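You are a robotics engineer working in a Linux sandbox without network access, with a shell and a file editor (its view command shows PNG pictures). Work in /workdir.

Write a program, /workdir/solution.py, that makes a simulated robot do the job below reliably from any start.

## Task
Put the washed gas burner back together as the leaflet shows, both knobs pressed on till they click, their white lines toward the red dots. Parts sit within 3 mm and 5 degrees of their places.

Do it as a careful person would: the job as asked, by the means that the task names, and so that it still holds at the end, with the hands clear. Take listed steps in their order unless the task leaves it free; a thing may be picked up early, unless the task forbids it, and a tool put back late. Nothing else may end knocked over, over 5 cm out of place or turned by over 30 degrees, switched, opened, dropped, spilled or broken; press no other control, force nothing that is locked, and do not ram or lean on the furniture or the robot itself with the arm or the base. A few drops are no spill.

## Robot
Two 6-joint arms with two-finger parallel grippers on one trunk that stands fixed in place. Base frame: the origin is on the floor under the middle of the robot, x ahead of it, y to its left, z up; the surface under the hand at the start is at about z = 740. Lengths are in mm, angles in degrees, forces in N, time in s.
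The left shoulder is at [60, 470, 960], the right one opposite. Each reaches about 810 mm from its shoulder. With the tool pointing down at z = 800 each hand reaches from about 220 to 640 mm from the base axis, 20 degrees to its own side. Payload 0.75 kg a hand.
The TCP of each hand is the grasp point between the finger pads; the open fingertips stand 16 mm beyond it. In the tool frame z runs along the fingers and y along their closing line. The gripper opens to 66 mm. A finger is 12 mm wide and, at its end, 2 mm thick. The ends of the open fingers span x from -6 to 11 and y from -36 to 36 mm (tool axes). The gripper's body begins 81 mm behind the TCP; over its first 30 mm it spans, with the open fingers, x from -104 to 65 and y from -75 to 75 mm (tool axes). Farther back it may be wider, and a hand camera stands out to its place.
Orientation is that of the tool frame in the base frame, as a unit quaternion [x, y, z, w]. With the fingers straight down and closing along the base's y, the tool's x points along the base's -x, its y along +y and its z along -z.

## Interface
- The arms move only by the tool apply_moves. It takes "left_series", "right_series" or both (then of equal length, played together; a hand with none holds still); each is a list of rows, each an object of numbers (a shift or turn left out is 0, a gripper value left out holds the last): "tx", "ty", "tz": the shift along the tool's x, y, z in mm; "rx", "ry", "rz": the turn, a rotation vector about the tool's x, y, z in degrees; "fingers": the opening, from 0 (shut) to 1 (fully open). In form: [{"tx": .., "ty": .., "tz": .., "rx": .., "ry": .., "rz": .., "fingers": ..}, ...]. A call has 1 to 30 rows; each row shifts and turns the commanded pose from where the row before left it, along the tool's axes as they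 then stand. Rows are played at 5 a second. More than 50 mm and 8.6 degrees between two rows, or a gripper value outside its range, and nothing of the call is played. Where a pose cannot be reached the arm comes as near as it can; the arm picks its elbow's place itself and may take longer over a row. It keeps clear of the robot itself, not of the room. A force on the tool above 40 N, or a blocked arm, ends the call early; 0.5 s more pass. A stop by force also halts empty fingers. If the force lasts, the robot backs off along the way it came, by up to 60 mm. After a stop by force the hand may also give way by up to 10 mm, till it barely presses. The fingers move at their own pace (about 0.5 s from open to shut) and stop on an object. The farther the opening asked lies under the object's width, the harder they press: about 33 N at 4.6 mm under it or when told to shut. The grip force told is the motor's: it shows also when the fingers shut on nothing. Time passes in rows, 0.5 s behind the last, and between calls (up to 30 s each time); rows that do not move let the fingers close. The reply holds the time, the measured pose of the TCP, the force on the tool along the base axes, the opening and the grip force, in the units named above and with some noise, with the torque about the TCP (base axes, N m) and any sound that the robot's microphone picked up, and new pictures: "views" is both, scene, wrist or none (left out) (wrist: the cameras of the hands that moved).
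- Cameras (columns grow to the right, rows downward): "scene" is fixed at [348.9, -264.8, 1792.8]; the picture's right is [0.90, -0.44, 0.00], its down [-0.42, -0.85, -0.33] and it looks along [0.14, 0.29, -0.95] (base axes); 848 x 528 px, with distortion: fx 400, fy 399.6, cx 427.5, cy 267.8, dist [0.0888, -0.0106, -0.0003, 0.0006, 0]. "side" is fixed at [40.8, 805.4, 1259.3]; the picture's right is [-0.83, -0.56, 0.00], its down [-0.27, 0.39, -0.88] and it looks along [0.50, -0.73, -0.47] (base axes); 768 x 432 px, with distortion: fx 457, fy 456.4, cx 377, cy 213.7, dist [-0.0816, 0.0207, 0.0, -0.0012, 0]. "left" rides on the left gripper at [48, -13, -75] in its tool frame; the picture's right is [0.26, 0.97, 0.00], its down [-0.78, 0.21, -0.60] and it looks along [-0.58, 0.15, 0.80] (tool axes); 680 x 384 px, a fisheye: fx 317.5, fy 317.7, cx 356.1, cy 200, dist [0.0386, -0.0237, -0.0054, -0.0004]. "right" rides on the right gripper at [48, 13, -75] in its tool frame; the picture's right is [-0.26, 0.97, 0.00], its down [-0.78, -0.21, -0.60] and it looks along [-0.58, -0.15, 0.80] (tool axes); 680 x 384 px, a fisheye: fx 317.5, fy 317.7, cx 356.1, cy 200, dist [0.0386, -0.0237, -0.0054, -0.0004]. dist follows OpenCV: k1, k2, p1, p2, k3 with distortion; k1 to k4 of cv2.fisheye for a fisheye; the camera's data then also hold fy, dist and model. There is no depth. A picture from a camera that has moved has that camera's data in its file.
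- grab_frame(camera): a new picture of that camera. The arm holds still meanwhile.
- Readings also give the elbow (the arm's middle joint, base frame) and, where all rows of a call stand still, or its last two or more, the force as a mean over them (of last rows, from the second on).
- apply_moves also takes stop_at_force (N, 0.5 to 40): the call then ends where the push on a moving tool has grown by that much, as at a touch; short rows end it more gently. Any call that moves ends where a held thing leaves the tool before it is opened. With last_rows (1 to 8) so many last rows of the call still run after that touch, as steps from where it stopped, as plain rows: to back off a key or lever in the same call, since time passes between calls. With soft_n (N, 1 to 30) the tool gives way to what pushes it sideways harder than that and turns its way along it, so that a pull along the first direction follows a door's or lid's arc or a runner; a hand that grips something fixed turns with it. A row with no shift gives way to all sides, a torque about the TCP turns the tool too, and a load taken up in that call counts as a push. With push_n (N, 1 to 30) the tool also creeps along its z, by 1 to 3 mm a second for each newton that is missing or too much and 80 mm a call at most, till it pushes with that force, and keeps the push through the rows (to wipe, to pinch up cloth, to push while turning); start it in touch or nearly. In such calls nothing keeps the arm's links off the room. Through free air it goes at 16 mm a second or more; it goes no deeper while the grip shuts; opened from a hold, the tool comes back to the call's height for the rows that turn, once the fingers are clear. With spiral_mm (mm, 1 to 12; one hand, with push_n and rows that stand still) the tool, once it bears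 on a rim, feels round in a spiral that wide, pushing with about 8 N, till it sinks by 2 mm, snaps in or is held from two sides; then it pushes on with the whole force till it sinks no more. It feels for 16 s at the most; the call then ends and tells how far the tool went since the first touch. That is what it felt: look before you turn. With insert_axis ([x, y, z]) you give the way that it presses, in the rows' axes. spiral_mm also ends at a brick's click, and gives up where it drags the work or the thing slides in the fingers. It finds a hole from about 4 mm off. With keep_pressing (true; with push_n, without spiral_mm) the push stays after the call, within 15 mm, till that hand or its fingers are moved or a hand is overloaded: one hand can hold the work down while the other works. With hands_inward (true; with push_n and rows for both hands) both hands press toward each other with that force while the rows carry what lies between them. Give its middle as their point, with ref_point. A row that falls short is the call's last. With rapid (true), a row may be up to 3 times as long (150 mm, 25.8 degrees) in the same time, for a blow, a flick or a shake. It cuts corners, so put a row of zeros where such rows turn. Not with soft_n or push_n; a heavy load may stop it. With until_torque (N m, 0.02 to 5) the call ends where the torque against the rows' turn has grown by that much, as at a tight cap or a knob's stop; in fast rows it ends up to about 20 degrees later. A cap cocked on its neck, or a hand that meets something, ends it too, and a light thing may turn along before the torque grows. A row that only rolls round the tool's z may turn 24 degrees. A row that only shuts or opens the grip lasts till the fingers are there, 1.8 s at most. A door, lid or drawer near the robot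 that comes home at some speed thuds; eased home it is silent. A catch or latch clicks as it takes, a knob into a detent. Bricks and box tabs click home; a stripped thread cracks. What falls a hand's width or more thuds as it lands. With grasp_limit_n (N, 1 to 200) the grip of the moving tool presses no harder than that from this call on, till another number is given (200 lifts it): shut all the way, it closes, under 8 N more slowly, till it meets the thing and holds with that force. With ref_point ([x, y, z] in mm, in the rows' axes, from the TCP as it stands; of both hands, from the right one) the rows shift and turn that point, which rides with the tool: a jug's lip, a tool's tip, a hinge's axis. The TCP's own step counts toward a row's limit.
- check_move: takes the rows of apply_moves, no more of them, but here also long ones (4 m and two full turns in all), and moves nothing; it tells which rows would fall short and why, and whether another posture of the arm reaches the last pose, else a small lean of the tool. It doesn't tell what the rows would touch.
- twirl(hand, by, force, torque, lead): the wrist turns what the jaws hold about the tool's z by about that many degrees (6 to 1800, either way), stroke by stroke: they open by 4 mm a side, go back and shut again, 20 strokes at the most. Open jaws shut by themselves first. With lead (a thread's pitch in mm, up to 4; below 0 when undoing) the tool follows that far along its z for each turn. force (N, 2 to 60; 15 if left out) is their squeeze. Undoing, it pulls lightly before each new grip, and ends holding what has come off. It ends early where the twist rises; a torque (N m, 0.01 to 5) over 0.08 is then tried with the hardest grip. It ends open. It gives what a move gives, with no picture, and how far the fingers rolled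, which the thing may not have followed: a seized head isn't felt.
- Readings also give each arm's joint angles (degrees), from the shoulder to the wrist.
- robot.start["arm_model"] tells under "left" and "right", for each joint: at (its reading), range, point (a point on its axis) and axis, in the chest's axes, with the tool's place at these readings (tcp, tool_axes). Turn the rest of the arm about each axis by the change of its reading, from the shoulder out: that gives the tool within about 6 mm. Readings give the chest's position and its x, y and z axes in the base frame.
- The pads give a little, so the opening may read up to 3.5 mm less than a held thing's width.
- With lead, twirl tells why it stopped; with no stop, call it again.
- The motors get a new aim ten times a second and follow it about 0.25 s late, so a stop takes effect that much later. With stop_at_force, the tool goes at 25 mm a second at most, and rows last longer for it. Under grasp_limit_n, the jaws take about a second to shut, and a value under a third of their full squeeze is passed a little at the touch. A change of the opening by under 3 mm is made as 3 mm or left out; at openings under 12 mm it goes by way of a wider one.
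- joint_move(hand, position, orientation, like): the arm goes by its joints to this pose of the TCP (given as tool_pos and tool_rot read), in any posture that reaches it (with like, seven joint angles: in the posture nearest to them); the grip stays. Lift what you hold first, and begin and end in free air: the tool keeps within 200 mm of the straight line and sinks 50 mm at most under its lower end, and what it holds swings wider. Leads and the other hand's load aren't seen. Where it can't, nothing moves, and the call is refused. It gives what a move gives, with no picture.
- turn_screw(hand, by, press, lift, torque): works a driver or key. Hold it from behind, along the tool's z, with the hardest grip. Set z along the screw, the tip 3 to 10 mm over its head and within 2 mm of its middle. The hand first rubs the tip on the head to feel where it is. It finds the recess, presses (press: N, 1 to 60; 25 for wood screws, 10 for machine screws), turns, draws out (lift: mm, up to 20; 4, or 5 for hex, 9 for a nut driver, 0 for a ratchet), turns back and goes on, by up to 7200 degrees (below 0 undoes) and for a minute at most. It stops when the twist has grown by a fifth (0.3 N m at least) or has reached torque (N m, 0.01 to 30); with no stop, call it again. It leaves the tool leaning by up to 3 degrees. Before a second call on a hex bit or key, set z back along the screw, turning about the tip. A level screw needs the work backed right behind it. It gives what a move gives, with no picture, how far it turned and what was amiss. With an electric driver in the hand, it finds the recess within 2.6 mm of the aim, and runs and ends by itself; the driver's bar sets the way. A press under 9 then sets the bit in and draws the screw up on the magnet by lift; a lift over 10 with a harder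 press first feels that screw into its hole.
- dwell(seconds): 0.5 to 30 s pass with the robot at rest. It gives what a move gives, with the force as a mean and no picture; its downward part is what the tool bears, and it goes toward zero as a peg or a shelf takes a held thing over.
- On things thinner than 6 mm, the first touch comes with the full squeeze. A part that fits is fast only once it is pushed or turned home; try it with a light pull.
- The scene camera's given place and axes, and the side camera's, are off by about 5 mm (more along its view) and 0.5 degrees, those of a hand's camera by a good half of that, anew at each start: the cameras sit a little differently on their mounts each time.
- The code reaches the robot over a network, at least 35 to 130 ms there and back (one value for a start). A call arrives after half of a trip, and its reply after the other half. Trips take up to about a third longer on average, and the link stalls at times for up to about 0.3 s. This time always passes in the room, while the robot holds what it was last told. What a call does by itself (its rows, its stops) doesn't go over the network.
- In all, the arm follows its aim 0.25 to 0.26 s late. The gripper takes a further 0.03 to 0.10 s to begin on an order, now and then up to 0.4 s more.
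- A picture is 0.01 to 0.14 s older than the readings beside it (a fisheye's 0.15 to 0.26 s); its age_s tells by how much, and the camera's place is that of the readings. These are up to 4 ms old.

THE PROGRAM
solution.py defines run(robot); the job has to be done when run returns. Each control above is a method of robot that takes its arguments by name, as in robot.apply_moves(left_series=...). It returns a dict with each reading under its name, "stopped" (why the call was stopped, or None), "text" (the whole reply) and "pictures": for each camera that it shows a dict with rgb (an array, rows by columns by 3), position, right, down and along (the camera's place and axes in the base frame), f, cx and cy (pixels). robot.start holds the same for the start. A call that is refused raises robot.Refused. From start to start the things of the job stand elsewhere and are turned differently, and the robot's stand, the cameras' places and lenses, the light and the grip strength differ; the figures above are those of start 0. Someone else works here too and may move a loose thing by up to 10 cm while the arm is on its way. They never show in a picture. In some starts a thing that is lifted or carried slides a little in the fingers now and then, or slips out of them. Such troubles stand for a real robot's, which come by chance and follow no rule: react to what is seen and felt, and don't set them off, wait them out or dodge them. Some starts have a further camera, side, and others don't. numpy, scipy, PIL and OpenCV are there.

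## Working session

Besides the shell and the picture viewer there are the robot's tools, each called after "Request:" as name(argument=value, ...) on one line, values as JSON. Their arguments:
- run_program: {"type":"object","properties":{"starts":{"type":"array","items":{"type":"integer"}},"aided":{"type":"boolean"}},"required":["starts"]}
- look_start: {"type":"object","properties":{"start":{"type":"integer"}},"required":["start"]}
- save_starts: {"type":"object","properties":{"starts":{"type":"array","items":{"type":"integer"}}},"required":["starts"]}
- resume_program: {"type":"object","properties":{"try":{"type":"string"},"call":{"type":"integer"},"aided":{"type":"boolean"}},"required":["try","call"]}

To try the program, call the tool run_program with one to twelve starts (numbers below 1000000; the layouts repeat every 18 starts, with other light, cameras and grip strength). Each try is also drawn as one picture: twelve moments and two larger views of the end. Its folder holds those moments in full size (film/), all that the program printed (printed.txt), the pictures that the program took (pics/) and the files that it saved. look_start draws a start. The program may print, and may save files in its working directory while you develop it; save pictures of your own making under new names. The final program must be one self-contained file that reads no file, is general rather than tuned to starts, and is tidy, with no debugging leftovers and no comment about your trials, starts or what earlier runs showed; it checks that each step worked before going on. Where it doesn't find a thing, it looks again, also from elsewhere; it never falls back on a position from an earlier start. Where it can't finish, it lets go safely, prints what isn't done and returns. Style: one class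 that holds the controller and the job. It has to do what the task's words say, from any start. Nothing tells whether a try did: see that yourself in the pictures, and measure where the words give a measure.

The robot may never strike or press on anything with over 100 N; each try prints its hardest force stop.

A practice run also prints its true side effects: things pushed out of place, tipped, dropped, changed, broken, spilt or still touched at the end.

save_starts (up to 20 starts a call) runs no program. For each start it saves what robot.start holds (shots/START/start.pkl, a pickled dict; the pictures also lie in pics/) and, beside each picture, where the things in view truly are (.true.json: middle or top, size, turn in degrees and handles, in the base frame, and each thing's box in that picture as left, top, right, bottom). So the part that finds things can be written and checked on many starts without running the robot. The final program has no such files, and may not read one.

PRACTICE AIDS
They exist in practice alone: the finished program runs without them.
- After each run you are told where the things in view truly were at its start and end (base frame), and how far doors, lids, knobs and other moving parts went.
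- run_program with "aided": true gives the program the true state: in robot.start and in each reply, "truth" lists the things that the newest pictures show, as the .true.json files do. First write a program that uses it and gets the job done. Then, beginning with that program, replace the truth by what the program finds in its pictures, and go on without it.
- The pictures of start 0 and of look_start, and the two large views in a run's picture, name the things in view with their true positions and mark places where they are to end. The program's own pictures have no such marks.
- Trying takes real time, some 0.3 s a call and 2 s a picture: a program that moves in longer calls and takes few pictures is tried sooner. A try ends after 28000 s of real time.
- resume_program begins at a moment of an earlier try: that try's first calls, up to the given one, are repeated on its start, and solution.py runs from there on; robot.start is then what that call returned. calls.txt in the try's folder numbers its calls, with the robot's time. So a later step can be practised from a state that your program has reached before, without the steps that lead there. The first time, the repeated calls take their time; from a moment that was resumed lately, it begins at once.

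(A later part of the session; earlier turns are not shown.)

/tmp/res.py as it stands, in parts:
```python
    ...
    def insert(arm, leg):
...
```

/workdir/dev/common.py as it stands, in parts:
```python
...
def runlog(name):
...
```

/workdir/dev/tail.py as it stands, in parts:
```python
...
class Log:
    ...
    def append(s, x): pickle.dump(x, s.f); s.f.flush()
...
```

View /workdir/v/f.png

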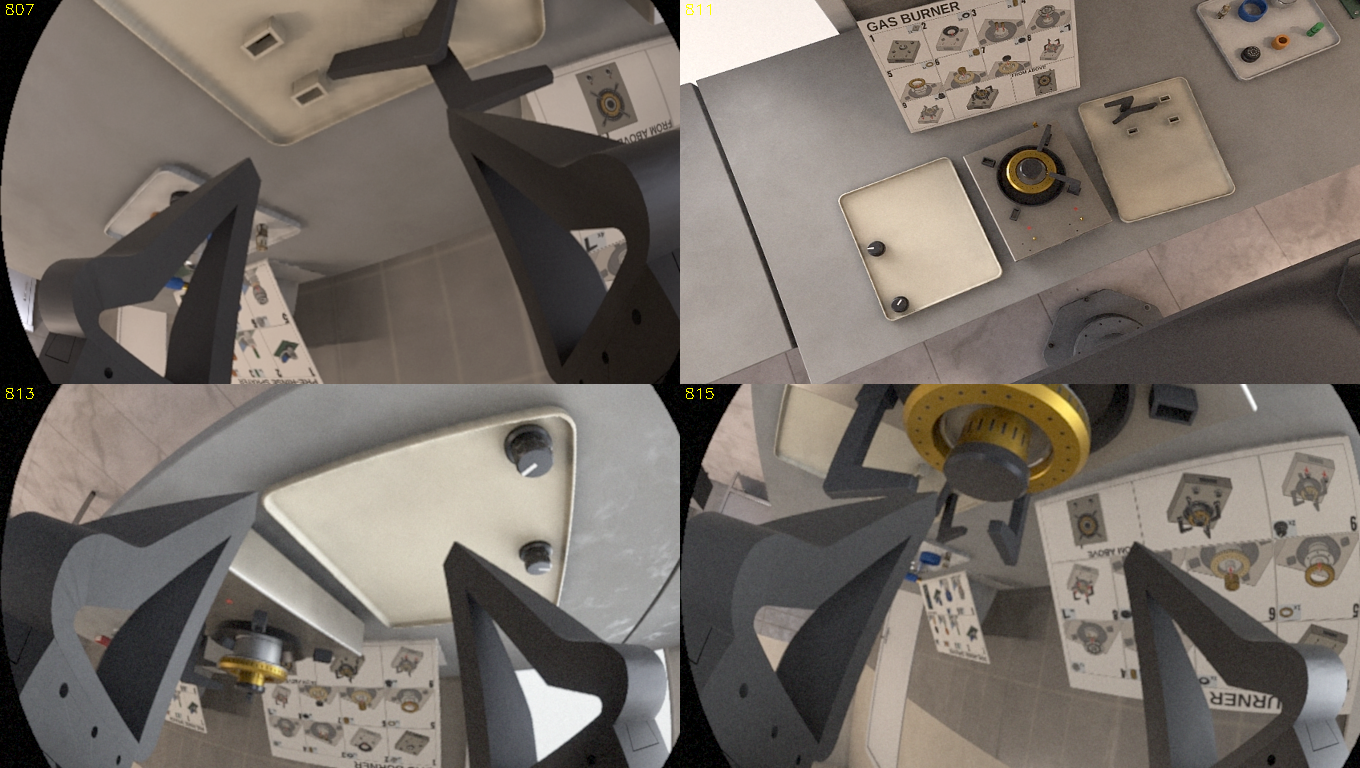

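```bash
cd /workdir; dev/n 020_start1 608 700 | grep -v "measure\|tray" | awk '{if ($3=="creep") {c++; last=$0} else {if (c) print last " (" c ")"; c=0; print}}' | head -60; dev/n 020_start13 1064 1175 | grep -v "measure\|tray" | awk '{if ($3=="creep") {c++; last=$0} else {if (c) print last " (" c ")"; c=0; print}}'
```

```text
 608 1002 sought pan prong True 0.90 [ 508.03 -233.34 748.61] [ 0.25 0.97 -0.02]
 608 1002 TRUTH [509.0, -234.0, 749.0] tilt 90 yaw -14.00 est [ 508.03 -233.34 748.61] 91.10 [ 0.25 0.97 -0.02]
 608 1002 sits -57.08 [130.37 305.46 -61.8 ] 91.10 125.87
 608 1002 MOVE pan prong _pick right 42.65 267 90.00 q [ 14.39 15.9 112.46 30.5 37.07 -65.4 ]
 619 1024 creep [0.8 0.88 4.74] stalled 3.24 push 8.50 (8)
 622 1027 SETBACK the fingers did not close on the pan prong
 624 1032 TRUTH [509.0, -233.0, 749.0] tilt 90 yaw -14.00 est [ 508.79 -232.05 748.64] 91.47 [ 0.26 0.96 -0.03]
 624 1032 sits -56.70 [129.59 304.64 -61.39] 91.47 124.85
 624 1032 MOVE pan prong _pick right 64.12 271 90.00 q [17.8 38.99 66.94 20.8 78.84 75.2 ]
 637 1055 creep [-1.72 1.34 7.06] stalled 2.20 push 8.10 (8)
 640 1058 SETBACK the fingers did not close on the pan prong
 642 1060 TRUTH [509.0, -233.0, 749.0] tilt 90 yaw -14.00 est [ 509.78 -231.19 749.1 ] 91.67 [ 0.25 0.97 -0.03]
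 642 1060 sits -56.12 [127.81 304.93 -60.84] 91.67 125.65
 642 1060 MOVE pan prong _pick right 74.01 266 90.00 q [ 35.71 25.01 91.91 -19.39 53.31 -111.7 ]
 654 1080 creep [-1.14 -1.02 -0.45] stalled 0.00 push 3.70 (8)
 655 1081 closed 14.50 14
 657 1083 held 0.86 0.86 73 [ 1.12 -0.82 0.53 -0.23 -0.76 -0.49] opening 14.50
 657 1083 MOVE pan prong _pass left 9.91 7 28.00 q [ 33.02 -15.33 115.78 0.02 79.2 3. ]
 658 1086 SETBACK the pan prong slipped out of the hand
 661 1090 sought pan prong True 0.83 [ 501.16 -235.81 752.72] [ 0.11 0.99 -0.04]
 663 1102 sought pan prong True 0.83 [ 499.53 -234.81 748.36] [ 0.14 0.99 -0.04]
 663 1102 TRUTH [500.0, -236.0, 749.0] tilt 90 yaw -6.00 est [ 499.53 -234.81 748.36] 92.30 [ 0.14 0.99 -0.04]
 663 1102 sits -55.07 [132.32 303.52 -59.65] 92.30 128.89
 663 1102 MOVE pan prong _pick right 26.59 272 90.00 q [ 45.98 41.03 68.81 -23.6 78.5 114.2 ]
 674 1131 creep [-0.98 0.17 -0.65] stalled 0.00 push 2.40 (7)
 675 1132 closed 14.50 14
 677 1134 held 0.58 0.75 184 [ 3.08 12.97 3.66 -0.32 -3.55 13.94] opening 14.50
 677 1134 MOVE pan prong _pass left 12.39 22 20.00 q [ 33.02 -15.33 115.78 0.02 79.2 3. ]
 678 1137 SETBACK the pan prong slipped out of the hand
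 681 1140 sought pan prong True 0.85 [ 497.01 -238.58 753.27] [-0.02 1. -0.03]
 683 1155 sought pan prong True 0.86 [ 495.86 -239.09 748.81] [-0.01 1. -0.01]
 683 1155 TRUTH [496.0, -240.0, 749.0] tilt 90 yaw 1.00 est [ 495.86 -239.09 748.81] 90.84 [-0.01 1. -0.01]
 683 1155 sits -57.07 [130.69 306.82 -61.77] 90.84 140.84
 683 1155 MOVE pan prong _pick right 24.48 267 90.00 q [ 9.39 20.78 104.39 32. 50. -87.9 ]
 694 1177 creep [-0.15 0.25 0.7 ] stalled 0.00 push 2.70 (8)
 695 1178 closed 14.70 14
 697 1180 held 0.09 0.93 55 [ 0.43 10.91 0.38 0.04 -1.24 23.18] opening 14.50
 697 1180 MOVE pan prong _pass left 11.79 46 20.00 q [ 33.02 -15.33 115.78 0.02 79.2 3. ]
 700 1188 held 0.93 0.93 57 [ 0.56 2.01 0.06 0.1 -0.11 3.46] opening 14.50
1064 1821 sought pan prong True 0.83 [ 552.25 -258.31 752.99] [ 0.99 0.12 -0.03]
1064 1821 TRUTH [558.0, -258.0, 749.0] tilt 90 yaw -85.00 est [ 552.25 -258.31 752.99] 91.96 [ 0.99 0.12 -0.03]
1064 1821 sits -52.85 [ 97.09 -160.19 -58.65] 91.96 -31.92
1064 1821 MOVE pan prong _pick right 21.98 273 90.00 q [ 10.85 23.33 100.39 28.21 41.99 -67. ]
1076 1842 creep [-1.21 -0.03 0.02] stalled 0.00 push 3.30 (9)
1077 1843 closed 14.60 14
1079 1845 held 0.23 0.42 177 [ 9.78 5.9 1.66 1.22 -4.2 1.81] opening 14.00
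1079 1845 MOVE pan prong _pass left 12.82 142 120.00 q [ 33.03 -15.08 115.53 0.02 79.6 2.8 ]
1082 1854 held 0.28 0.55 165 [10.26 9.43 2.39 3.31 -3.87 -2.2 ] opening 13.90
1097 1873 creep [ 0.66 -0.14 -1. ] stalled 0.00 push 4.50 (12)
1098 1875 closed 0.00 8.70
1105 1888 SETBACK the fingers did not close on the pan prong
1105 1888 MOVE pan prong _pass left 13.02 147 120.00 q [ 32.9 -15. 115.68 0.1 79.48 2.9 ]
1107 1894 held 0.48 0.48 148 [ 1.54 1.24 -0.07 0.42 -0.63 0.26] opening 12.90
1119 1915 creep [-1.8 1.24 -1.79] stalled 0.00 push -2.50 (8)
1120 1917 closed 0.00 8.70
1127 1934 SETBACK the fingers did not close on the pan prong
1127 1934 MOVE pan prong _pass left 13.05 141 120.00 q [ 33.27 -14.99 115.78 -0.12 79.38 2.9 ]
1129 1937 held 0.56 0.56 133 [ 0.79 0.48 -0.09 0.23 -0.27 -0. ] opening 12.90
1142 1956 creep [-1.16 1.37 -3.74] stalled 0.00 push -2.80 (9)
1143 1957 closed 0.00 8.70
1150 1972 SETBACK the fingers did not close on the pan prong
1150 1972 MOVE pan prong _pass left 13.44 146 120.00 q [ 33.13 -14.85 115.69 0.22 79.56 3.1 ]
1153 1980 held 0.49 0.49 162 [-0.03 0.05 0.16 -0.09 -0.07 -0.05] opening 12.90
1167 2003 creep [-0.1 0.02 0.71] stalled 0.41 push 3.60 (10)
1168 2004 closed 0.00 8.70
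1175 2022 SETBACK the fingers did not close on the pan prong
1175 2022 MOVE pan prong _pass left 13.48 144 180.00 q [ 33.01 -15.09 115.78 -0.19 79.38 3. ]
```

```bash
cd /workdir; cat > dev/c <<'E'
#!/bin/bash
# dev/c RUN from to : notes with creeps collapsed, without measure/tray/base lines
/workdir/dev/n "$@" | grep -v " measure \| tray \| base " | awk '{if ($3=="creep") {c++; last=$0} else {if (c) print last " (" c ")"; c=0; print}}'
E
chmod +x dev/c; dev/c 020_start1 66 84; dev/c 020_start1 198 214;  dev/c 020_start1 355 374; echo; dev/c 020_start11 390 426; dev/c 020_start11 474 490; echo; dev/c 020_start13 386 402; echo; dev/c 020_start10 262 299
```

```text
 70 199 MOVE drip bowl _pick left 8.09 47 28.00 q [-21.24 37.35 63.72 13.32 93.59 38.9 ]
 81 212 creep [ 0.55 -0.31 0.98] stalled 0.00 push 2.70 (8)
 82 213 closed 2.30 2
 83 215 !! ['stopped in row 5 (left hand): the held thing left the tool; the commanded pose is now the measured one']
 83 215 SETBACK the drip bowl slipped out of the hand
 199 386 MOVE mixer tube _pick left 6.08 120 10.00 q [-20.52 42.45 70.12 21.39 57.93 110.8 ]
 211 403 creep [-0.83 -0.02 -0.75] stalled 0.00 push 2.70 (8)
 212 404 closed 14.70 15.80
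 213 406 !! ['stopped in row 5 (left hand): the held thing left the tool; the commanded pose is now the measured one']
 213 406 SETBACK the mixer tube slipped out of the hand
 369 684 creep [-0.23 0.15 0.74] stalled 0.00 push -0.80 (11)
 370 686 closed 17.00 17.70
 372 687 held 0.99 0.99 202 [-0.71 -1.22 -0.23 -0.16 0.32 -1.17] opening 17.00
 372 687 MOVE flame ring _put right 3.58 511 42.00 q [ 57.48 46.42 78.99 -28.21 85.89 144.1 ]
 373 691 !! ['stopped in row 9 (right hand): the held thing left the tool; the commanded pose is now the measured one']
 373 691 SETBACK the flame ring slipped out of the hand

 390 615 MOVE burner crown _pick right 7.59 271 54.00 q [ 29.01 41.39 69.2 -21.8 76.61 -67.6 ]
 403 632 creep [-0.1 1.02 -0.68] stalled 0.00 push 2.00 (10)
 404 633 closed 37.20 38
 405 635 !! ['stopped in row 5 (right hand): the held thing left the tool; the commanded pose is now the measured one']
 405 635 SETBACK the burner crown slipped out of the hand
 408 642 sought burner crown True 1.00 [ 529.12 -312.09 757. ] [-0. 0. 1.]
 410 654 sought burner crown True 0.98 [ 529.74 -310.98 757.64] [-0. -0. 1.]
 410 654 TRUTH [530.0, -316.0, 757.0] tilt 0 yaw -161.00 est [ 529.74 -310.98 757.64] 0.01 [-0. -0. 1.]
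 410 654 sits -112.57 [ -61.86 -380.2 -112.57] 0.01 -1.31
 410 654 MOVE burner crown _pick right 7.83 284 54.00 q [ 6.42 23.07 106.87 29.81 39.2 -78.8 ]
 423 680 creep [0.24 0.34 0.91] stalled 0.00 push 3.60 (9)
 424 681 closed 36.60 38
 425 683 !! ['stopped in row 5 (right hand): the held thing left the tool; the commanded pose is now the measured one']
 425 683 SETBACK the burner crown slipped out of the hand
 474 768 MOVE burner cap _pick right 9.12 285 54.00 q [17.38 43.27 66.34 14.29 81.65 51.5 ]
 487 785 creep [0.73 0.25 0.43] stalled 0.00 push 4.70 (10)
 488 786 closed 42.80 44
 489 789 !! ['stopped in row 5 (right hand): the held thing left the tool; the commanded pose is now the measured one']
 489 789 SETBACK the burner cap slipped out of the hand

 397 647 creep [-2.01 -0.73 -1.02] stalled 0.00 push 2.60 (9)
 398 648 closed 36.30 38
 400 650 held 0.09 0.98 113 [ -1.91 0.55 -33.2 -0.54 0.35 0.16] opening 27.00
 400 650 MOVE burner crown _put right 0.40 148 20.00 q [ 0.7 19.88 119.61 32.3 33.51 -85.4 ]
 401 652 !! ['stopped in row 1 (right hand): the held thing left the tool; the commanded pose is now the measured one']
 401 652 SETBACK the burner crown slipped out of the hand

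 262 494 sought mixer tube True 0.94 [716.2 271.11 748.63] [ 0.96 -0.28 0.01]
 262 494 TRUTH [711.0, 280.0, 747.0] tilt 90 yaw -106.00 est [716.2 271.11 748.63] 89.65 [ 0.96 -0.28 0.01]
 262 494 sits -74.95 [220.13 308.82 -81.93] 89.65 76.65
 262 494 MOVE mixer tube _pick left 27.28 761 126.00 q [-22.71 45.47 77.29 38.5 26.4 -47.6 ]
 275 521 creep [1.66 0.69 1.45] stalled 1.06 push 4.80 (9)
 276 522 closed 14.70 15.80
 277 524 !! ['stopped in row 5 (left hand): the held thing left the tool; the commanded pose is now the measured one']
 277 524 SETBACK the mixer tube slipped out of the hand
 280 528 sought mixer tube True 0.94 [675.2 234.09 748.22] [-0.48 -0.88 -0. ]
 285 544 sought mixer tube True 0.83 [676.66 232.13 747.72] [ 0.48 0.88 -0. ]
 285 544 TRUTH [672.0, 241.0, 747.0] tilt 90 yaw 152.00 est [676.66 232.13 747.72] 90.11 [ 0.48 0.88 -0. ]
 285 544 sits -75.77 [188.41 255.54 -82.74] 90.11 154.20
 285 544 MOVE mixer tube _pick left 17.54 899 90.00 q [-34.26 50.37 67.4 46.11 48.92 -76. ]
 296 565 creep [-0.33 -0.23 -0.62] stalled 0.00 push 3.80 (8)
 297 566 closed 21.70 22
 298 568 !! ['stopped in row 5 (left hand): the held thing left the tool; the commanded pose is now the measured one']
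 298 568 SETBACK the mixer tube slipped out of the hand
```

```bash
cd /workdir; dev/n 020_start11 470 494 | grep -v tray; dev/p 020_start11 393 406 413 426 477 490; python - <<'E'
import sys; sys.path.insert(0,'/workdir/dev')
from common import *
L=runlog('020_start11')
for n in (403,404,405,423,424,425,487,488,489):
    r=L[n][2]; print(n,r['right_tool_pos'],r['right_contact_force'],r['right_opening'],r['right_finger_force'],len(L[n][1]['right_series']))
for run in ('020_start1','020_start11','020_start13','020_start10','020_start6','020_start16'):
    L=runlog(run); print(run,np.percentile([r[h+'_finger_force'] for a,k,r in L for h in('left','right') if r.get(h+'_finger_force',0)>8],[5,50,95]))
E
```

```text
 470 756 base right 0.97 40 [ 0.11 -0.05 0.13 -0. -0.03 -0. ]
 470 756 placed burner crown 0.86 0.86 51 [ 0.25 0.03 -0.33 -0.12 0. 0.03]
 470 756 sits -0.29 [ 0.25 0.03 -0.33] 0.12 -0.14
 470 756 checkpoint 5
 472 762 measure burner cap 0.00 81 [ 447.57 -304.73 743.66] 0.62 2.48 [-0. -0. 0.]
 472 762 measure burner cap 1.00 76 [ 497.62 -255.78 743.84] -0.28 1.53 [ 0.38 1.88 -0.11]
 472 762 measure burner cap 0.45 20 [ 370.13 -273.4 740. ] 0.43 0.40 [-1.1 11.27 0.05]
 472 762 measure burner cap 0.43 21 [ 370.04 -262.72 739.97] -0.94 0.24 [-4.19 -5.05 0.02]
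 472 762 measure burner cap 0.39 31 [ 373.15 -237.92 739.93] 0.88 0.35 [-4.08 -7.25 -0.02]
 472 762 measure burner cap 0.62 8 [ 574.05 -391.39 739.95] -0.18 0.07 [-1.19 -1.73 -0. ]
 472 762 sought burner cap True 1.00 [ 497.8 -255.68 751.84] [0.02 0.01 1. ]
 474 768 measure burner cap 1.00 80 [ 496.7 -256.28 743.92] -0.42 1.45 [-0.92 -0.5 0.08]
 474 768 MOVE burner cap _pick right 9.12 285 54.00 q [17.38 43.27 66.34 14.29 81.65 51.5 ]
 476 775 measure burner cap 0.70 91 [ 497.22 -256.67 744.22] -0.21 1.44 [ 0.52 -0.39 0.29]
 478 777 creep [-16.22 14.55 15.37] stalled 0.00 push 3.10
 479 778 creep [-15.19 13.32 13.37] stalled 0.00 push 3.90
 480 779 creep [-13.35 10.71 11.49] stalled 0.00 push 3.50
 481 780 creep [-10.86 9.16 9.4 ] stalled 0.00 push 3.40
 482 781 creep [-8.98 7.47 6.8 ] stalled 0.00 push 3.30
 483 782 creep [-6.84 5.54 5.97] stalled 0.00 push 3.80
 484 782 creep [-4.78 3.29 4.04] stalled 0.00 push 3.50
 485 783 creep [-3.24 2.4 2.18] stalled 0.00 push 4.60
 486 784 creep [-1.19 1.41 0.82] stalled 0.00 push 3.30
 487 785 creep [0.73 0.25 0.43] stalled 0.00 push 4.70
 488 786 closed 42.80 44
 489 789 !! ['stopped in row 5 (right hand): the held thing left the tool; the commanded pose is now the measured one']
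 489 789 SETBACK the burner cap slipped out of the hand
 492 796 measure burner cap 1.00 78 [ 493.83 -260.48 743.91] 0.36 0.16 [-2.02 0.72 -0.04]
 492 796 measure burner cap 1.00 78 [ 494.15 -260.57 744.51] -0.28 1.54 [-1.7 0.62 -4.44]
 492 796 measure burner cap 0.53 75 [ 493.69 -260.78 760.13] -107.94 179.85 [0.83 0.41 0.18]
 492 796 measure burner cap 1.00 77 [ 493.68 -260.39 767.07] 113.75 179.52 [0.82 0.81 2.12]
 492 796 measure burner cap 0.55 75 [ 487.81 -256.9 751.01] 58.92 39.48 [-0.6 1.72 -0.16]
 492 796 measure burner cap 1.00 78 [ 490.48 -258.47 747.19] 59.55 22.26 [ 2.08 0.16 -8.98]
 492 796 measure burner cap 0.33 72 [ 503.59 -263.58 751.15] -103.61 39.94 [-3.24 -1.05 -0.02]
 492 796 measure burner cap 0.58 77 [ 499.87 -262.1 748.43] -105.89 31.78 [-6.95 0.42 -7.75]
 492 796 measure burner cap 0.36 22 [ 618.47 -298.69 751.1 ] -135.38 40.26 [-7.02 5.14 -0.07]
 492 796 measure burner cap 0.40 15 [ 628.71 -302.78 758.8 ] -133.87 38.10 [3.22 1.06 2.63]
 492 796 measure burner cap 1.00 78 [ 493.91 -260.77 744.21] 1.07 1.45 [-2.97 -3.34 -0.06]
 492 796 measure burner cap 1.00 78 [ 494.4 -260.67 744.69] -0.41 2.84 [-2.47 -3.24 -4.58]
 492 796 sought burner cap True 1.00 [ 493.81 -260.48 751.91] [-0. 0. 1.]
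 494 808 measure burner cap 1.00 78 [ 493.82 -260.48 743.9 ] 0.49 0.10 [ 0.01 -0. -0.05]
 494 808 measure burner cap 0.95 73 [ 493.79 -260.58 743.87] -0.37 2.07 [-0.03 -0.1 -0.03]
 494 808 measure burner cap 1.00 78 [ 494.1 -260.59 744.41] -0.60 1.32 [ 0.28 -0.12 -4.54]
 494 808 measure burner cap 0.95 74 [ 493.99 -260.76 743.77] -0.10 2.85 [-0.11 -0.17 -0.64]
 494 808 measure burner cap 0.61 75 [ 493.8 -260.24 760.3 ] 68.81 179.79 [-0.01 0.23 0.35]
 494 808 measure burner cap 0.45 77 [ 496.16 -263.04 761.47] 100.85 178.36 [ 2.36 -2.79 1.18]
 494 808 measure burner cap 1.00 77 [ 493.62 -260.47 766.95] -149.08 179.32 [-0.19 0. 2.01]
 494 808 measure burner cap 0.96 74 [ 493.32 -260.1 767.13] 90.18 176.98 [-0.3 0.38 0.18]
 494 808 measure burner cap 0.52 75 [ 488.17 -257.27 751. ] 61.14 39.60 [-1.19 0.63 -0.17]
 494 808 measure burner cap 0.28 67 [ 486.51 -256.59 750.4 ] 58.69 39.18 [-1.67 0.69 -0.6 ]
 494 808 measure burner cap 1.00 78 [ 490.57 -258.46 747.1 ] 59.98 21.83 [ 1.21 -0.55 -9.07]
 494 808 measure burner cap 0.43 70 [ 491.4 -259.26 748.87] 59.71 20.53 [ 0.84 -0.8 1.77]
 494 808 measure burner cap 0.38 73 [ 499.82 -268.68 751.15] -150.04 40.01 [-2.56 2.24 -0.02]
 494 808 measure burner cap 0.45 85 [ 489.34 -258.45 750.74] -148.02 40.77 [-13.05 12.48 -0.44]
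 494 808 measure burner cap 0.74 77 [ 496.47 -264.55 747.71] -151.34 24.47 [-5.91 6.38 -8.46]
 494 808 measure burner cap 0.99 74 [ 495.1 -262.02 742.47] -145.07 5.39 [-1.38 2.53 -5.24]
 494 808 measure burner cap 0.39 74 [ 497.23 -251.97 751.16] -15.26 40.43 [-6.92 -8.46 -0.01]
 494 808 measure burner cap 0.26 68 [ 494.06 -244.28 751.03] -11.51 40.18 [-10.08 -0.77 -0.14]
 494 808 measure burner cap 0.36 74 [ 497.28 -252.17 749.09] -15.83 47.14 [-6.86 -8.66 -7.08]
 494 808 measure burner cap 0.38 76 [ 492.84 -246.18 747.55] -15.75 40.27 [-11.3 -2.67 -8.62]
 494 808 measure burner cap 1.00 78 [ 493.82 -260.48 743.9 ] 0.49 0.10 [ 0.01 -0. -0.05]
 494 808 measure burner cap 0.95 73 [ 493.79 -260.58 743.87] -0.37 2.07 [-0.03 -0.1 -0.03]
 494 808 measure burner cap 1.00 78 [ 494.1 -260.59 744.41] -0.60 1.32 [ 0.28 -0.12 -4.54]
 494 808 measure burner cap 0.95 74 [ 493.99 -260.76 743.77] -0.10 2.85 [-0.11 -0.17 -0.64]
 494 808 measure burner cap 0.33 73 [ 491.77 -267.49 751.06] 164.78 39.59 [ 5.29 -8.05 -0.11]
 494 808 measure burner cap 0.42 79 [ 487.75 -262.35 751.23] 168.87 39.67 [ 1.27 -2.91 0.06]
 494 808 measure burner cap 1.00 77 [ 492.57 -263.42 747.63] 167.92 17.52 [ 6.09 -3.98 -8.54]
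 494 808 measure burner cap 0.97 74 [ 494.19 -261.41 743.33] 162.27 3.91 [ 1.62 2.01 -4.31]
 494 808 measure burner cap 0.47 75 [ 494.04 -260.47 760.07] 151.12 179.88 [-5.77 3.01 0.12]
 494 808 measure burner cap 0.48 73 [ 497.11 -264.13 760.03] 133.04 179.48 [-2.7 -0.65 0.08]
 494 808 measure burner cap 1.00 77 [ 493.51 -260.41 767.23] 151.69 178.63 [-6.31 3.06 2.28]
 494 808 measure burner cap 0.96 74 [ 493.29 -260.06 767.22] 88.68 177.04 [-0.21 0.36 -0.01]
 494 808 measure burner cap 0.41 74 [ 495.65 -251.66 751.17] -14.02 40.32 [ 6.5 -11.15 -0. ]
 494 808 measure burner cap 0.33 70 [ 492.17 -244.2 751.23] -10.17 40.08 [ 3.03 -3.7 0.06]
 494 808 measure burner cap 0.37 75 [ 495.29 -251.89 749.27] -17.38 45.83 [ 6.14 -11.39 -6.9 ]
 494 808 measure burner cap 0.95 74 [ 493.56 -259.94 744.55] -25.73 2.30 [ 4.41 -19.43 -11.63]
 494 808 measure burner cap 0.37 73 [ 503.3 -257.23 751.18] -74.25 39.86 [-1.48 -1.09 0. ]
 494 808 measure burner cap 0.31 80 [ 493.41 -252.97 750.92] -78.80 40.11 [-11.37 3.17 -0.25]
 494 808 measure burner cap 0.71 77 [ 498.84 -258.92 747.67] -73.49 26.48 [-5.94 -2.78 -8.5 ]
 494 808 measure burner cap 0.99 74 [ 495.14 -261.4 742.8 ] -76.68 4.56 [-3.7 -2.48 -4.87]
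 494 808 measure burner cap 1.00 78 [ 493.85 -260.48 743.87] 0.52 0.26 [ 0.02 0. -0.04]
 494 808 measure burner cap 0.95 73 [ 493.81 -260.6 743.84] -0.38 2.08 [-0.05 -0.12 -0.03]
 494 808 measure burner cap 1.00 78 [ 494.1 -260.58 744.44] -0.58 1.29 [ 0.26 -0.11 -4.47]
 494 808 measure burner cap 0.96 74 [ 493.98 -260.75 743.79] 0.06 2.85 [-0.11 -0.17 -0.65]
 494 808 sought burner cap True 0.97 [ 493.59 -260.38 751.86] [-0.03 0.03 1. ]
 494 808 TRUTH [495.0, -264.0, 752.0] tilt 0 yaw -16.00 est [ 493.59 -260.38 751.86] 2.07 [-0.03 0.03 1. ]
 494 808 sits -131.29 [ -96.02 -328.71 -132.08] 2.07 -1.26
 494 808 MOVE burner cap _pick right 13.05 283 54.00 q [ 42.42 29.29 96.18 -33.1 54.79 98.1 ]
403 [531.8, -315.8, 765.4] [1.9, -0.2, 2.0] 47.7 0.1 1
404 [531.6, -315.7, 765.2] [3.0, -1.3, 3.4] 37.2 33.2 3
405 [529.5, -315.7, 797.2] [-3.8, -0.1, 0.3] 0.0 23.6 5
423 [531.2, -304.2, 776.5] [-4.0, -3.2, 3.6] 47.7 0.2 1
424 [531.6, -304.0, 776.3] [-6.9, -6.0, 3.6] 36.6 33.0 3
425 [531.8, -303.7, 811.1] [-1.2, -1.7, 0.9] 0.0 25.3 5
487 [497.8, -247.0, 767.7] [-3.9, -3.5, 4.7] 55.9 0.1 1
488 [498.2, -246.8, 767.3] [-3.9, -2.5, 4.7] 42.8 33.1 3
489 [497.4, -248.6, 803.4] [-1.1, -1.8, 0.4] 0.0 26.3 5
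020_start1 [32.3  33.   33.42]
020_start11 [32.4 33.  33.5]
020_start13 [26.4 27.  27.5]
020_start10 [30.01 30.9  31.5 ]
020_start6 [32.5 33.  33.5]
020_start16 [32.3  33.   33.42]
```

View /workdir/v/f.png

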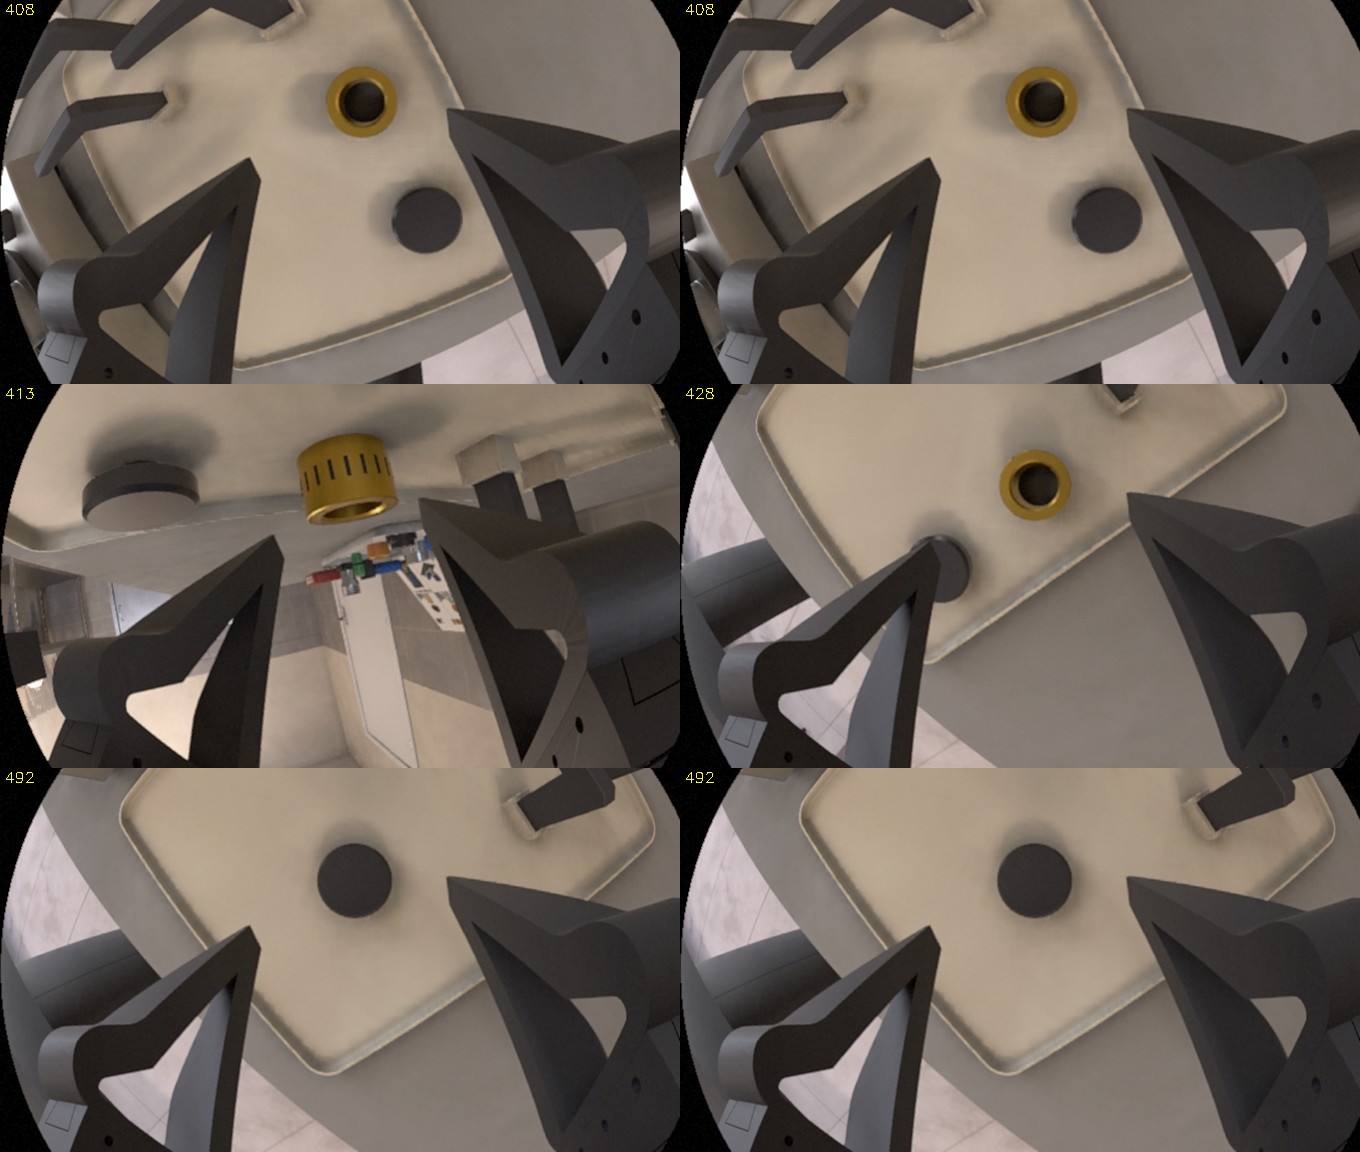

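```bash
cd /workdir; python - <<'E'
import glob,re,collections
rows=collections.defaultdict(list)
for d in sorted(glob.glob('runs/019*')+glob.glob('runs/020*')):
    cur=None
    for l in open(d+'/notes.txt'):
        m=re.search(r'MOVE (.*) _(pick|pass|put|set_down) (\w+) (\S+) (\d+) (\S+)',l)
        if m and m[2]=='pick': cur=[d[5:8]+'s'+d[14:],m[1],float(m[6]),None,'']; 
        m=re.search(r' closed (\S+) (\S+)',l)
        if m and cur and cur[3] is None: cur[3]=float(m[1]); rows[cur[1]].append(cur)
        if 'slipped out' in l and 'SETBACK' in l and cur: cur[4]='SLIP'; 
        if 'checkpoint' in l or 'TESTDROP' in l: cur=None
for k,v in rows.items():
    print(k,len(v),sum(r[4]=='SLIP' for r in v))
    print('   ',' '.join('%d/%.1f%s'%(r[2],r[3],'*'+r[0] if r[4] else '') for r in sorted(v,key=lambda r:r[2])))
E
```

```text
drip bowl 20 1
    28/2.2 28/2.6 28/2.4 28/3.3 28/3.6 28/2.4 28/2.4 28/2.5 28/2.3*020s1 28/3.0 28/2.4 28/2.4 28/2.2 28/2.4 28/2.2 28/2.4 28/3.2 28/2.4 28/3.1 28/2.2
mixer tube 63 4
    10/14.2 10/14.4 10/14.0 10/14.7*020s1 10/14.6 10/13.8 10/14.5 10/14.3 20/14.4 20/14.8 20/14.8 28/14.0*019s0 28/14.8 28/14.8 28/13.9 28/14.9 28/14.0 28/14.7 28/14.0 28/14.8 28/14.4 28/14.4 35/14.8 35/14.8 35/14.7 42/14.7 48/14.3 48/14.0 50/14.0 50/14.0 50/14.0 50/13.8 50/13.8 50/13.9 50/13.8 50/14.0 50/13.8 54/14.0 54/14.0 54/14.0 54/13.9 54/14.0 54/14.0 54/13.9 70/14.0 90/14.7 90/21.7*020s10 90/21.7 90/13.9 90/14.0 110/14.0 126/15.0 126/14.7*020s10 126/14.3 126/14.8 126/14.8 126/14.7 132/13.9 138/14.3 138/14.8 138/14.8 138/14.9 160/14.0
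burner head 19 1
    0/23.0 10/23.0 10/23.0 10/23.0 10/23.0 10/23.0 20/23.0 20/23.0 35/23.0 35/23.2 35/23.1 35/23.1 35/23.0 35/23.1 35/23.1 35/23.2 35/23.0 48/23.1*019s2 50/23.1
flame ring 18 2
    0/16.4 10/17.1 10/18.0 20/16.9 20/16.8 28/18.2 28/18.2 28/18.2 28/16.7 28/17.7 35/16.9 35/18.2 35/18.4 35/17.0 42/18.4*019s0 42/17.0*020s1 48/18.6 54/17.6
burner crown 23 4
    10/36.2 10/36.0 20/36.4 20/36.4 20/36.3*020s13 20/37.2 20/37.1 28/36.7 35/36.3 35/37.3*019s3 35/37.0 35/36.2 35/37.5 35/36.4 35/37.1 35/37.1 48/37.2 48/37.0 48/36.4 54/37.2 54/37.2*020s11 54/36.6*020s11 54/36.1
burner cap 22 1
    10/42.5 10/42.3 10/42.8 20/42.8 20/42.4 28/42.2 28/42.7 28/42.8 28/42.5 28/42.5 35/42.9 35/42.4 35/42.8 35/42.2 35/42.6 48/43.0 48/42.2 48/42.8 48/42.2 54/42.8*020s11 54/42.4 54/42.3
pan prong 67 3
    0/8.5*019s13 0/8.5 0/8.4 0/8.5 0/8.4 0/8.6 10/8.9 10/8.4 10/8.6 10/8.6 10/8.6 10/8.5 10/8.7 10/8.4 10/8.5 10/8.4 10/8.3 10/8.6 10/8.3 20/8.4 20/8.6 20/8.5 20/8.5 20/8.6 20/8.7 20/8.3 20/8.3 20/8.3 20/8.3 28/8.4 28/8.4 28/8.4 28/8.5 28/8.4 28/8.4 28/8.4 35/8.8 35/8.8 35/8.8 35/8.8 35/8.8 35/8.6 38/19.5 38/19.4 38/19.4 38/19.5 38/19.2 38/19.5 38/19.4 38/19.4 38/19.5 42/8.8 42/8.6 44/19.4 44/19.8 44/19.6 44/19.5 50/19.6 56/19.5 90/14.5*020s1 90/14.5*020s1 90/14.7 90/14.6 90/19.4 90/19.4 90/19.5 135/19.6
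knob 42 0
    0/29.0 0/29.0 0/28.6 0/28.5 0/28.8 0/28.5 0/29.0 0/28.6 0/29.0 0/29.0 0/28.6 0/28.6 0/28.6 0/28.6 0/28.5 0/28.5 0/28.5 0/28.8 10/28.6 10/28.8 10/36.6 10/28.5 10/28.4 10/29.1 20/28.7 20/28.7 20/29.0 20/28.5 20/28.9 28/35.5 28/35.5 28/29.0 35/36.1 35/33.0 35/29.0 35/29.0 35/29.2 90/36.8 110/35.9 120/36.8 150/36.4 180/35.8
```

```bash
cd /workdir; dev/n 020_start14 972 1056 | grep -v "measure\|tray" | awk '$1<1030 && $3=="creep" {next} {print}'; for s in 6 10 16; do dev/n 020_start$s | grep -B7 "heard: snap" | grep creep | awk '{printf "%s/%s ", $(NF-4), $NF}'; echo; done
```

```text
 972 1570 sought knob True 0.87 [524.55 380.65 760.8 ] [-0.91 -0.34 -0.24]
 972 1570 TRUTH [525.0, 376.0, 761.0] tilt 103 yaw -58.00 est [524.55 380.65 760.8 ] 103.60 [-0.91 -0.34 -0.24]
 972 1570 MOVE knob _pick left 14.14 506 120.00 q [-24.31 17.62 115.39 36. 30.89 -66.7 ]
 986 1615 closed 36.80 38
 988 1617 held 0.79 0.79 103 [-0.39 0.32 0.31 0. 0.07 -0. ] opening 36.80
 988 1617 MOVE knob _pass right 12.97 222 42.00 q [-33.29 -14.94 115.88 0. 79.31 -3.1 ]
 991 1627 held 0.83 0.83 103 [-0.19 -0.06 0.06 0.12 0.09 -0.01] opening 36.80
1005 1651 closed 36.80 30.50
1012 1668 SETBACK the fingers did not close on the knob
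1012 1668 MOVE knob _pass right 13.22 42 35.00 q [-33.39 -14.91 115.82 0.01 79.32 -3.6 ]
1014 1671 held 0.79 0.79 104 [-0.17 -0.03 0.01 0.18 0.02 0. ] opening 36.80
1027 1691 closed 29.00 30.50
1034 1704 held 0.88 0.88 76 [-0.86 2. 0.66 1.03 0.28 -0.01] opening 29.00
1034 1704 MOVE knob _put right 5.28 42 35.00 q [58.12 12.23 81.38 -9. 42.87 97.5 ]
1036 1711 base right 1.00 67 [ 0.31 1.43 0.55 0.14 -0.04 0. ]
1036 1711 held 0.96 0.96 77 [-0.04 -0.41 0.11 0.36 0.07 0.02] opening 29.00
1038 1714 creep [-0.98 -3.34 31.19] stalled 0.00 push 0.00
1039 1715 creep [-0.97 -2.93 28.26] stalled 0.00 push 0.30
1040 1715 creep [ 0.16 -0.97 25.45] stalled 0.00 push 0.00
1041 1716 creep [ 0.06 -0.55 23.93] stalled 0.73 push 3.00
1042 1717 creep [-0.21 -0.13 20.17] stalled 0.00 push 1.50
1043 1718 creep [ 0.18 0.16 18.61] stalled 0.66 push 3.00
1044 1719 creep [-0.07 0.55 18.03] stalled 2.79 push 3.50
1045 1720 creep [ 0.24 0.31 13.43] stalled 0.00 push 2.20
1046 1720 creep [ 0.22 0.53 13.09] stalled 2.49 push 9.00
1047 1721 creep [ 0.35 0.62 13.01] stalled 5.37 push 11.70
1048 1722 creep [ 0.36 0.72 12.91] stalled 8.22 push 12.90
1049 1723 creep [ 0.42 0.78 12.83] stalled 11.10 push 15.40
1050 1724 creep [ 0.46 1.05 12.53] stalled 13.66 push 17.90
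1051 1724 creep [ 0.37 1.36 12.37] stalled 16.41 push 18.20
1052 1725 creep [ 0.4 1.68 12.06] stalled 18.95 push 20.00
1053 1726 creep [ 0.51 2.37 11.82] stalled 21.58 push 22.00
1054 1728 !! ['heard: snap', 'stops so far: 1, the hardest at 40 N', 'stopped in row 1 (right hand): the force on the tool passed its limit at 40 N (the readings are from
1054 1728 SETBACK the right arm was halted (stopped in row 1 (right hand): the force on the tool passed its limit at 40 N (the readings are from after the stop); the comm
1054 1728 MOVE knob _put right 9.55 42 35.00 q [ 66.07 64.78 32.51 15.49 53.22 150.9 ]
1055 1730 !! ['stops so far: 2, the hardest at 40 N', 'stopped in row 4 (right hand): the force on the tool passed its limit at 40 N (the readings are from after the stop
1055 1730 SETBACK the right arm was halted (stopped in row 4 (right hand): the force on the tool passed its limit at 40 N (the readings are from after the stop); the comm
1055 1730 MOVE knob _set_down right 10.30 42 35.00 q [ 66.13 64.21 33.48 15.31 52.97 151.1 ]
1056 1732 !! ['stops so far: 3, the hardest at 40 N', 'stopped in row 4 (right hand): the force on the tool passed its limit at 40 N (the readings are from after the stop
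1056 1732 SETBACK the right arm was halted (stopped in row 4 (right hand): the force on the tool passed its limit at 40 N (the readings are from after the stop); the comm
1056 1732 MOVE knob _set_down right 10.30 42 35.00 q [ 66.19 63.84 34.27 15.2 52.3 151.2 ]
14.28]/2.80 ]/5.60 13.76]/10.10 13.54]/14.60 13.43]/16.60 13.21]/19.50 12.92]/20.10 22.65]/2.60 20.72]/3.30 17.08]/3.50 14.91]/3.60 13.72]/7.10 13.43]/11.40 12.32]/15.90 
24.82]/5.60 20.63]/3.00 17.95]/2.40 15.08]/4.20 14.38]/6.60 13.93]/10.60 13.67]/15.70 ]/2.30 12.49]/3.90 12.24]/13.10 12.25]/15.00 12.08]/18.20 11.46]/18.30 9.99]/19.10 
17.95]/3.30 14.76]/2.20 12.76]/2.80 11.72]/9.10 11.63]/12.50 11.32]/16.70 11.31]/18.20 25.76]/2.50 22.82]/3.70 19.54]/2.80 16.04]/2.80 13.25]/3.50 11.97]/7.00 11.86]/11.60 
```

```bash
cd /workdir; grep -v "stops so far[^']*'\]" runs/020_start1/notes.txt | awk '$1>=1111 && $1<=1120' | grep -v "measure" | cut -c1-220; dev/c 020_start1 1120 1240; dev/p 020_start1 1111 1117 1163 1197 1199 1223
```

```text
1111  1919 sought knob True 0.84 [346.49 429.34 760.26] [ 0.97 -0.04 -0.22]
1111  1919 TRUTH [348.0, 429.0, 761.0] tilt 103 yaw -93.00 est [346.49 429.34 760.26] 102.82 [ 0.97 -0.04 -0.22]
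1111  1919 sits -28.78 [-30.22 270.14 -47.36] 102.82 90.63
1111  1919 MOVE knob _pick left 9.73 7 50.00 q [-15.6   -6.6  141.55  10.3   36.13 -42.  ]
1113  1939    move left 53 miss [ 0.44  0.9  -0.11] dq [ 0.05  0.08 -0.11  0.2   0.06 -0.19] mid [-0.03 -0.03 -0.05  0.11  0.02 -0.18]
1117  1958    move left 22 miss [3.28 3.95 5.31] dq [ 0.81 -1.36  0.46  0.11 -0.94  0.74] mid [-0.05 -0.06 -0.    0.02 -0.01 -0.11]
1119  1959 tray 1.00 201 [-0.22 -0.54]
1119  1959 TRUTH [348.0, 429.0, 761.0] tilt 103 yaw -93.00 est [346.3  429.05 761.  ] 102.53 [ 0.98 -0.03 -0.22]
1119  1959 sits -28.12 [-30.4  269.81 -46.69] 102.53 4.99
1119  1959 MOVE knob _pick left 10.35 479 110.00 q [ -13.9     8.54  120.37    6.4    57.81 -156.4 ]
1133 1978 creep [-1.8 -0.62 0.27] stalled 0.00 push 2.80 (10)
1134 1980 closed 35.90 38
1136 1981 held 0.78 0.78 93 [-0.27 0.13 0.74 -0.11 0.9 0. ] opening 35.90
1136 1981 MOVE knob _pass right 9.75 197 35.00 q [-32.93 -15.5 115.91 -0.02 79.41 -3. ]
1139 1991 held 0.93 0.93 92 [-0.12 0. 0.24 0.19 1.09 0.01] opening 35.90
1152 2009 creep [-0.05 0.55 0.89] stalled 0.00 push -1.30 (9)
1153 2010 closed 28.50 30.50
1161 2026 held 0.74 0.86 95 [ 0.8 3.08 -0.65 -0.37 0.83 -0.03] opening 28.50
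1161 2026 MOVE knob _put right 2.27 197 35.00 q [48.51 8.42 93.99 40.7 26.39 51.9 ]
1164 2034 held 0.83 0.83 102 [-0.06 0. 0.05 -0.18 0.18 0.03] opening 28.50
1164 2034 SETBACK the white line of the knob is not seen
1164 2034 MOVE knob _put right 6.24 197 35.00 q [ 63.27 53.92 47.14 9.69 43.93 -14.2 ]
1166 2037 held 0.81 0.81 102 [-0.1 -0.05 0.04 -0.06 0.28 0.03] opening 28.50
1166 2037 SETBACK the white line of the knob is not seen
1166 2037 MOVE knob _set_down right 9.53 197 35.00 q [ 63. 53.7 47.42 9.7 43.72 -14.4 ]
1169 2050 held 0.92 0.92 102 [-0.01 -0.08 -0.14 0.06 0.24 0.03] opening 28.50
1174 2054 creep [-0.35 -0.72 -0.43] stalled 0.00 push 4.10 (5)
1179 2063 TRUTH [417.0, -190.0, 756.0] tilt 0 yaw 135.00 est [ 416.71 -188.91 756.14] 0.09 [ 0. -0. 1.]
1179 2063 MOVE knob _pick right 4.66 42 35.00 q [ 28.71 19.1 107.21 23.8 43.11 115.3 ]
1192 2085 creep [-0.54 -0.1 0.84] stalled 0.00 push 1.90 (9)
1193 2087 closed 29.20 30.50
1195 2088 held 1.00 1.00 83 [-0.19 0.12 -0.05 1.36 0.18 -0.03] opening 29.20
1195 2088 MOVE knob _put right 4.02 42 35.00 q [ 53.12 37.08 94.3 -39.59 61.21 -55.6 ]
1199 2105 held 0.88 0.88 83 [ 0.17 0.17 -0.38 0.61 0.03 -0. ] opening 29.00
1221 2123 creep [ 0.27 8.45 10.41] stalled 34.62 push 22.20 (21)
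1222 2124 !! ['heard: snap', 'stops so far: 1, the hardest at 43 N']
1222 2124 creep [-0.58 13.58 8.26] stalled 34.39 push 20.60 (1)
1222 2124 inserted 0 [0. 0.] [-1.33 13.53 -3.75 3.04 -0.07 0.35] True
1223 2124 held 0.00 0.83 88 [ 1.06 -12.95 5.42 -3.47 0.13 -0.06] opening 26.20
1227 2128 placed knob 0.89 0.89 102 [-0.25 0.01 -0.1 0.37 0.63 -0.01]
1227 2128 sits 0.14 [-0.24 0.07 -0.1 ] 0.73 -14.29
1232 2147 placed knob 0.88 0.88 48 [-0.37 0.51 -0.33 -0.23 0.03 0. ]
1232 2147 sits -0.25 [-0.24 0.58 -0.33] 0.23 -17.33
1234 2150 placed knob 0.84 0.84 45 [ 0.16 0.53 -0.21 -0.17 0.06 0.02]
1234 2150 sits -0.15 [ 0.31 0.46 -0.21] 0.18 -18.18
1236 2154 placed knob 0.83 0.83 47 [-0.65 0.06 -0.43 -0.24 -0.11 0.02]
1236 2154 sits -0.34 [-0.6 0.26 -0.43] 0.26 -14.04
1236 2154 SETBACK the knob is not seen on its seat
1238 2158 TRUTH [351.0, 158.0, 822.0] tilt 0 yaw -108.00 est [350.11 158.69 821.68] 0.23 [-0. 0. 1.]
1238 2158 sits -0.33 [-0.07 0.29 -0.41] 0.23 -14.44
1238 2158 MOVE knob _pick left 2.74 89 10.00 q [-42.98 34.39 68.99 -6.29 94.7 -21.9 ]Traceback (most recent call last):
  File "<stdin>", line 6, in <module>
IndexError: list index out of range
```

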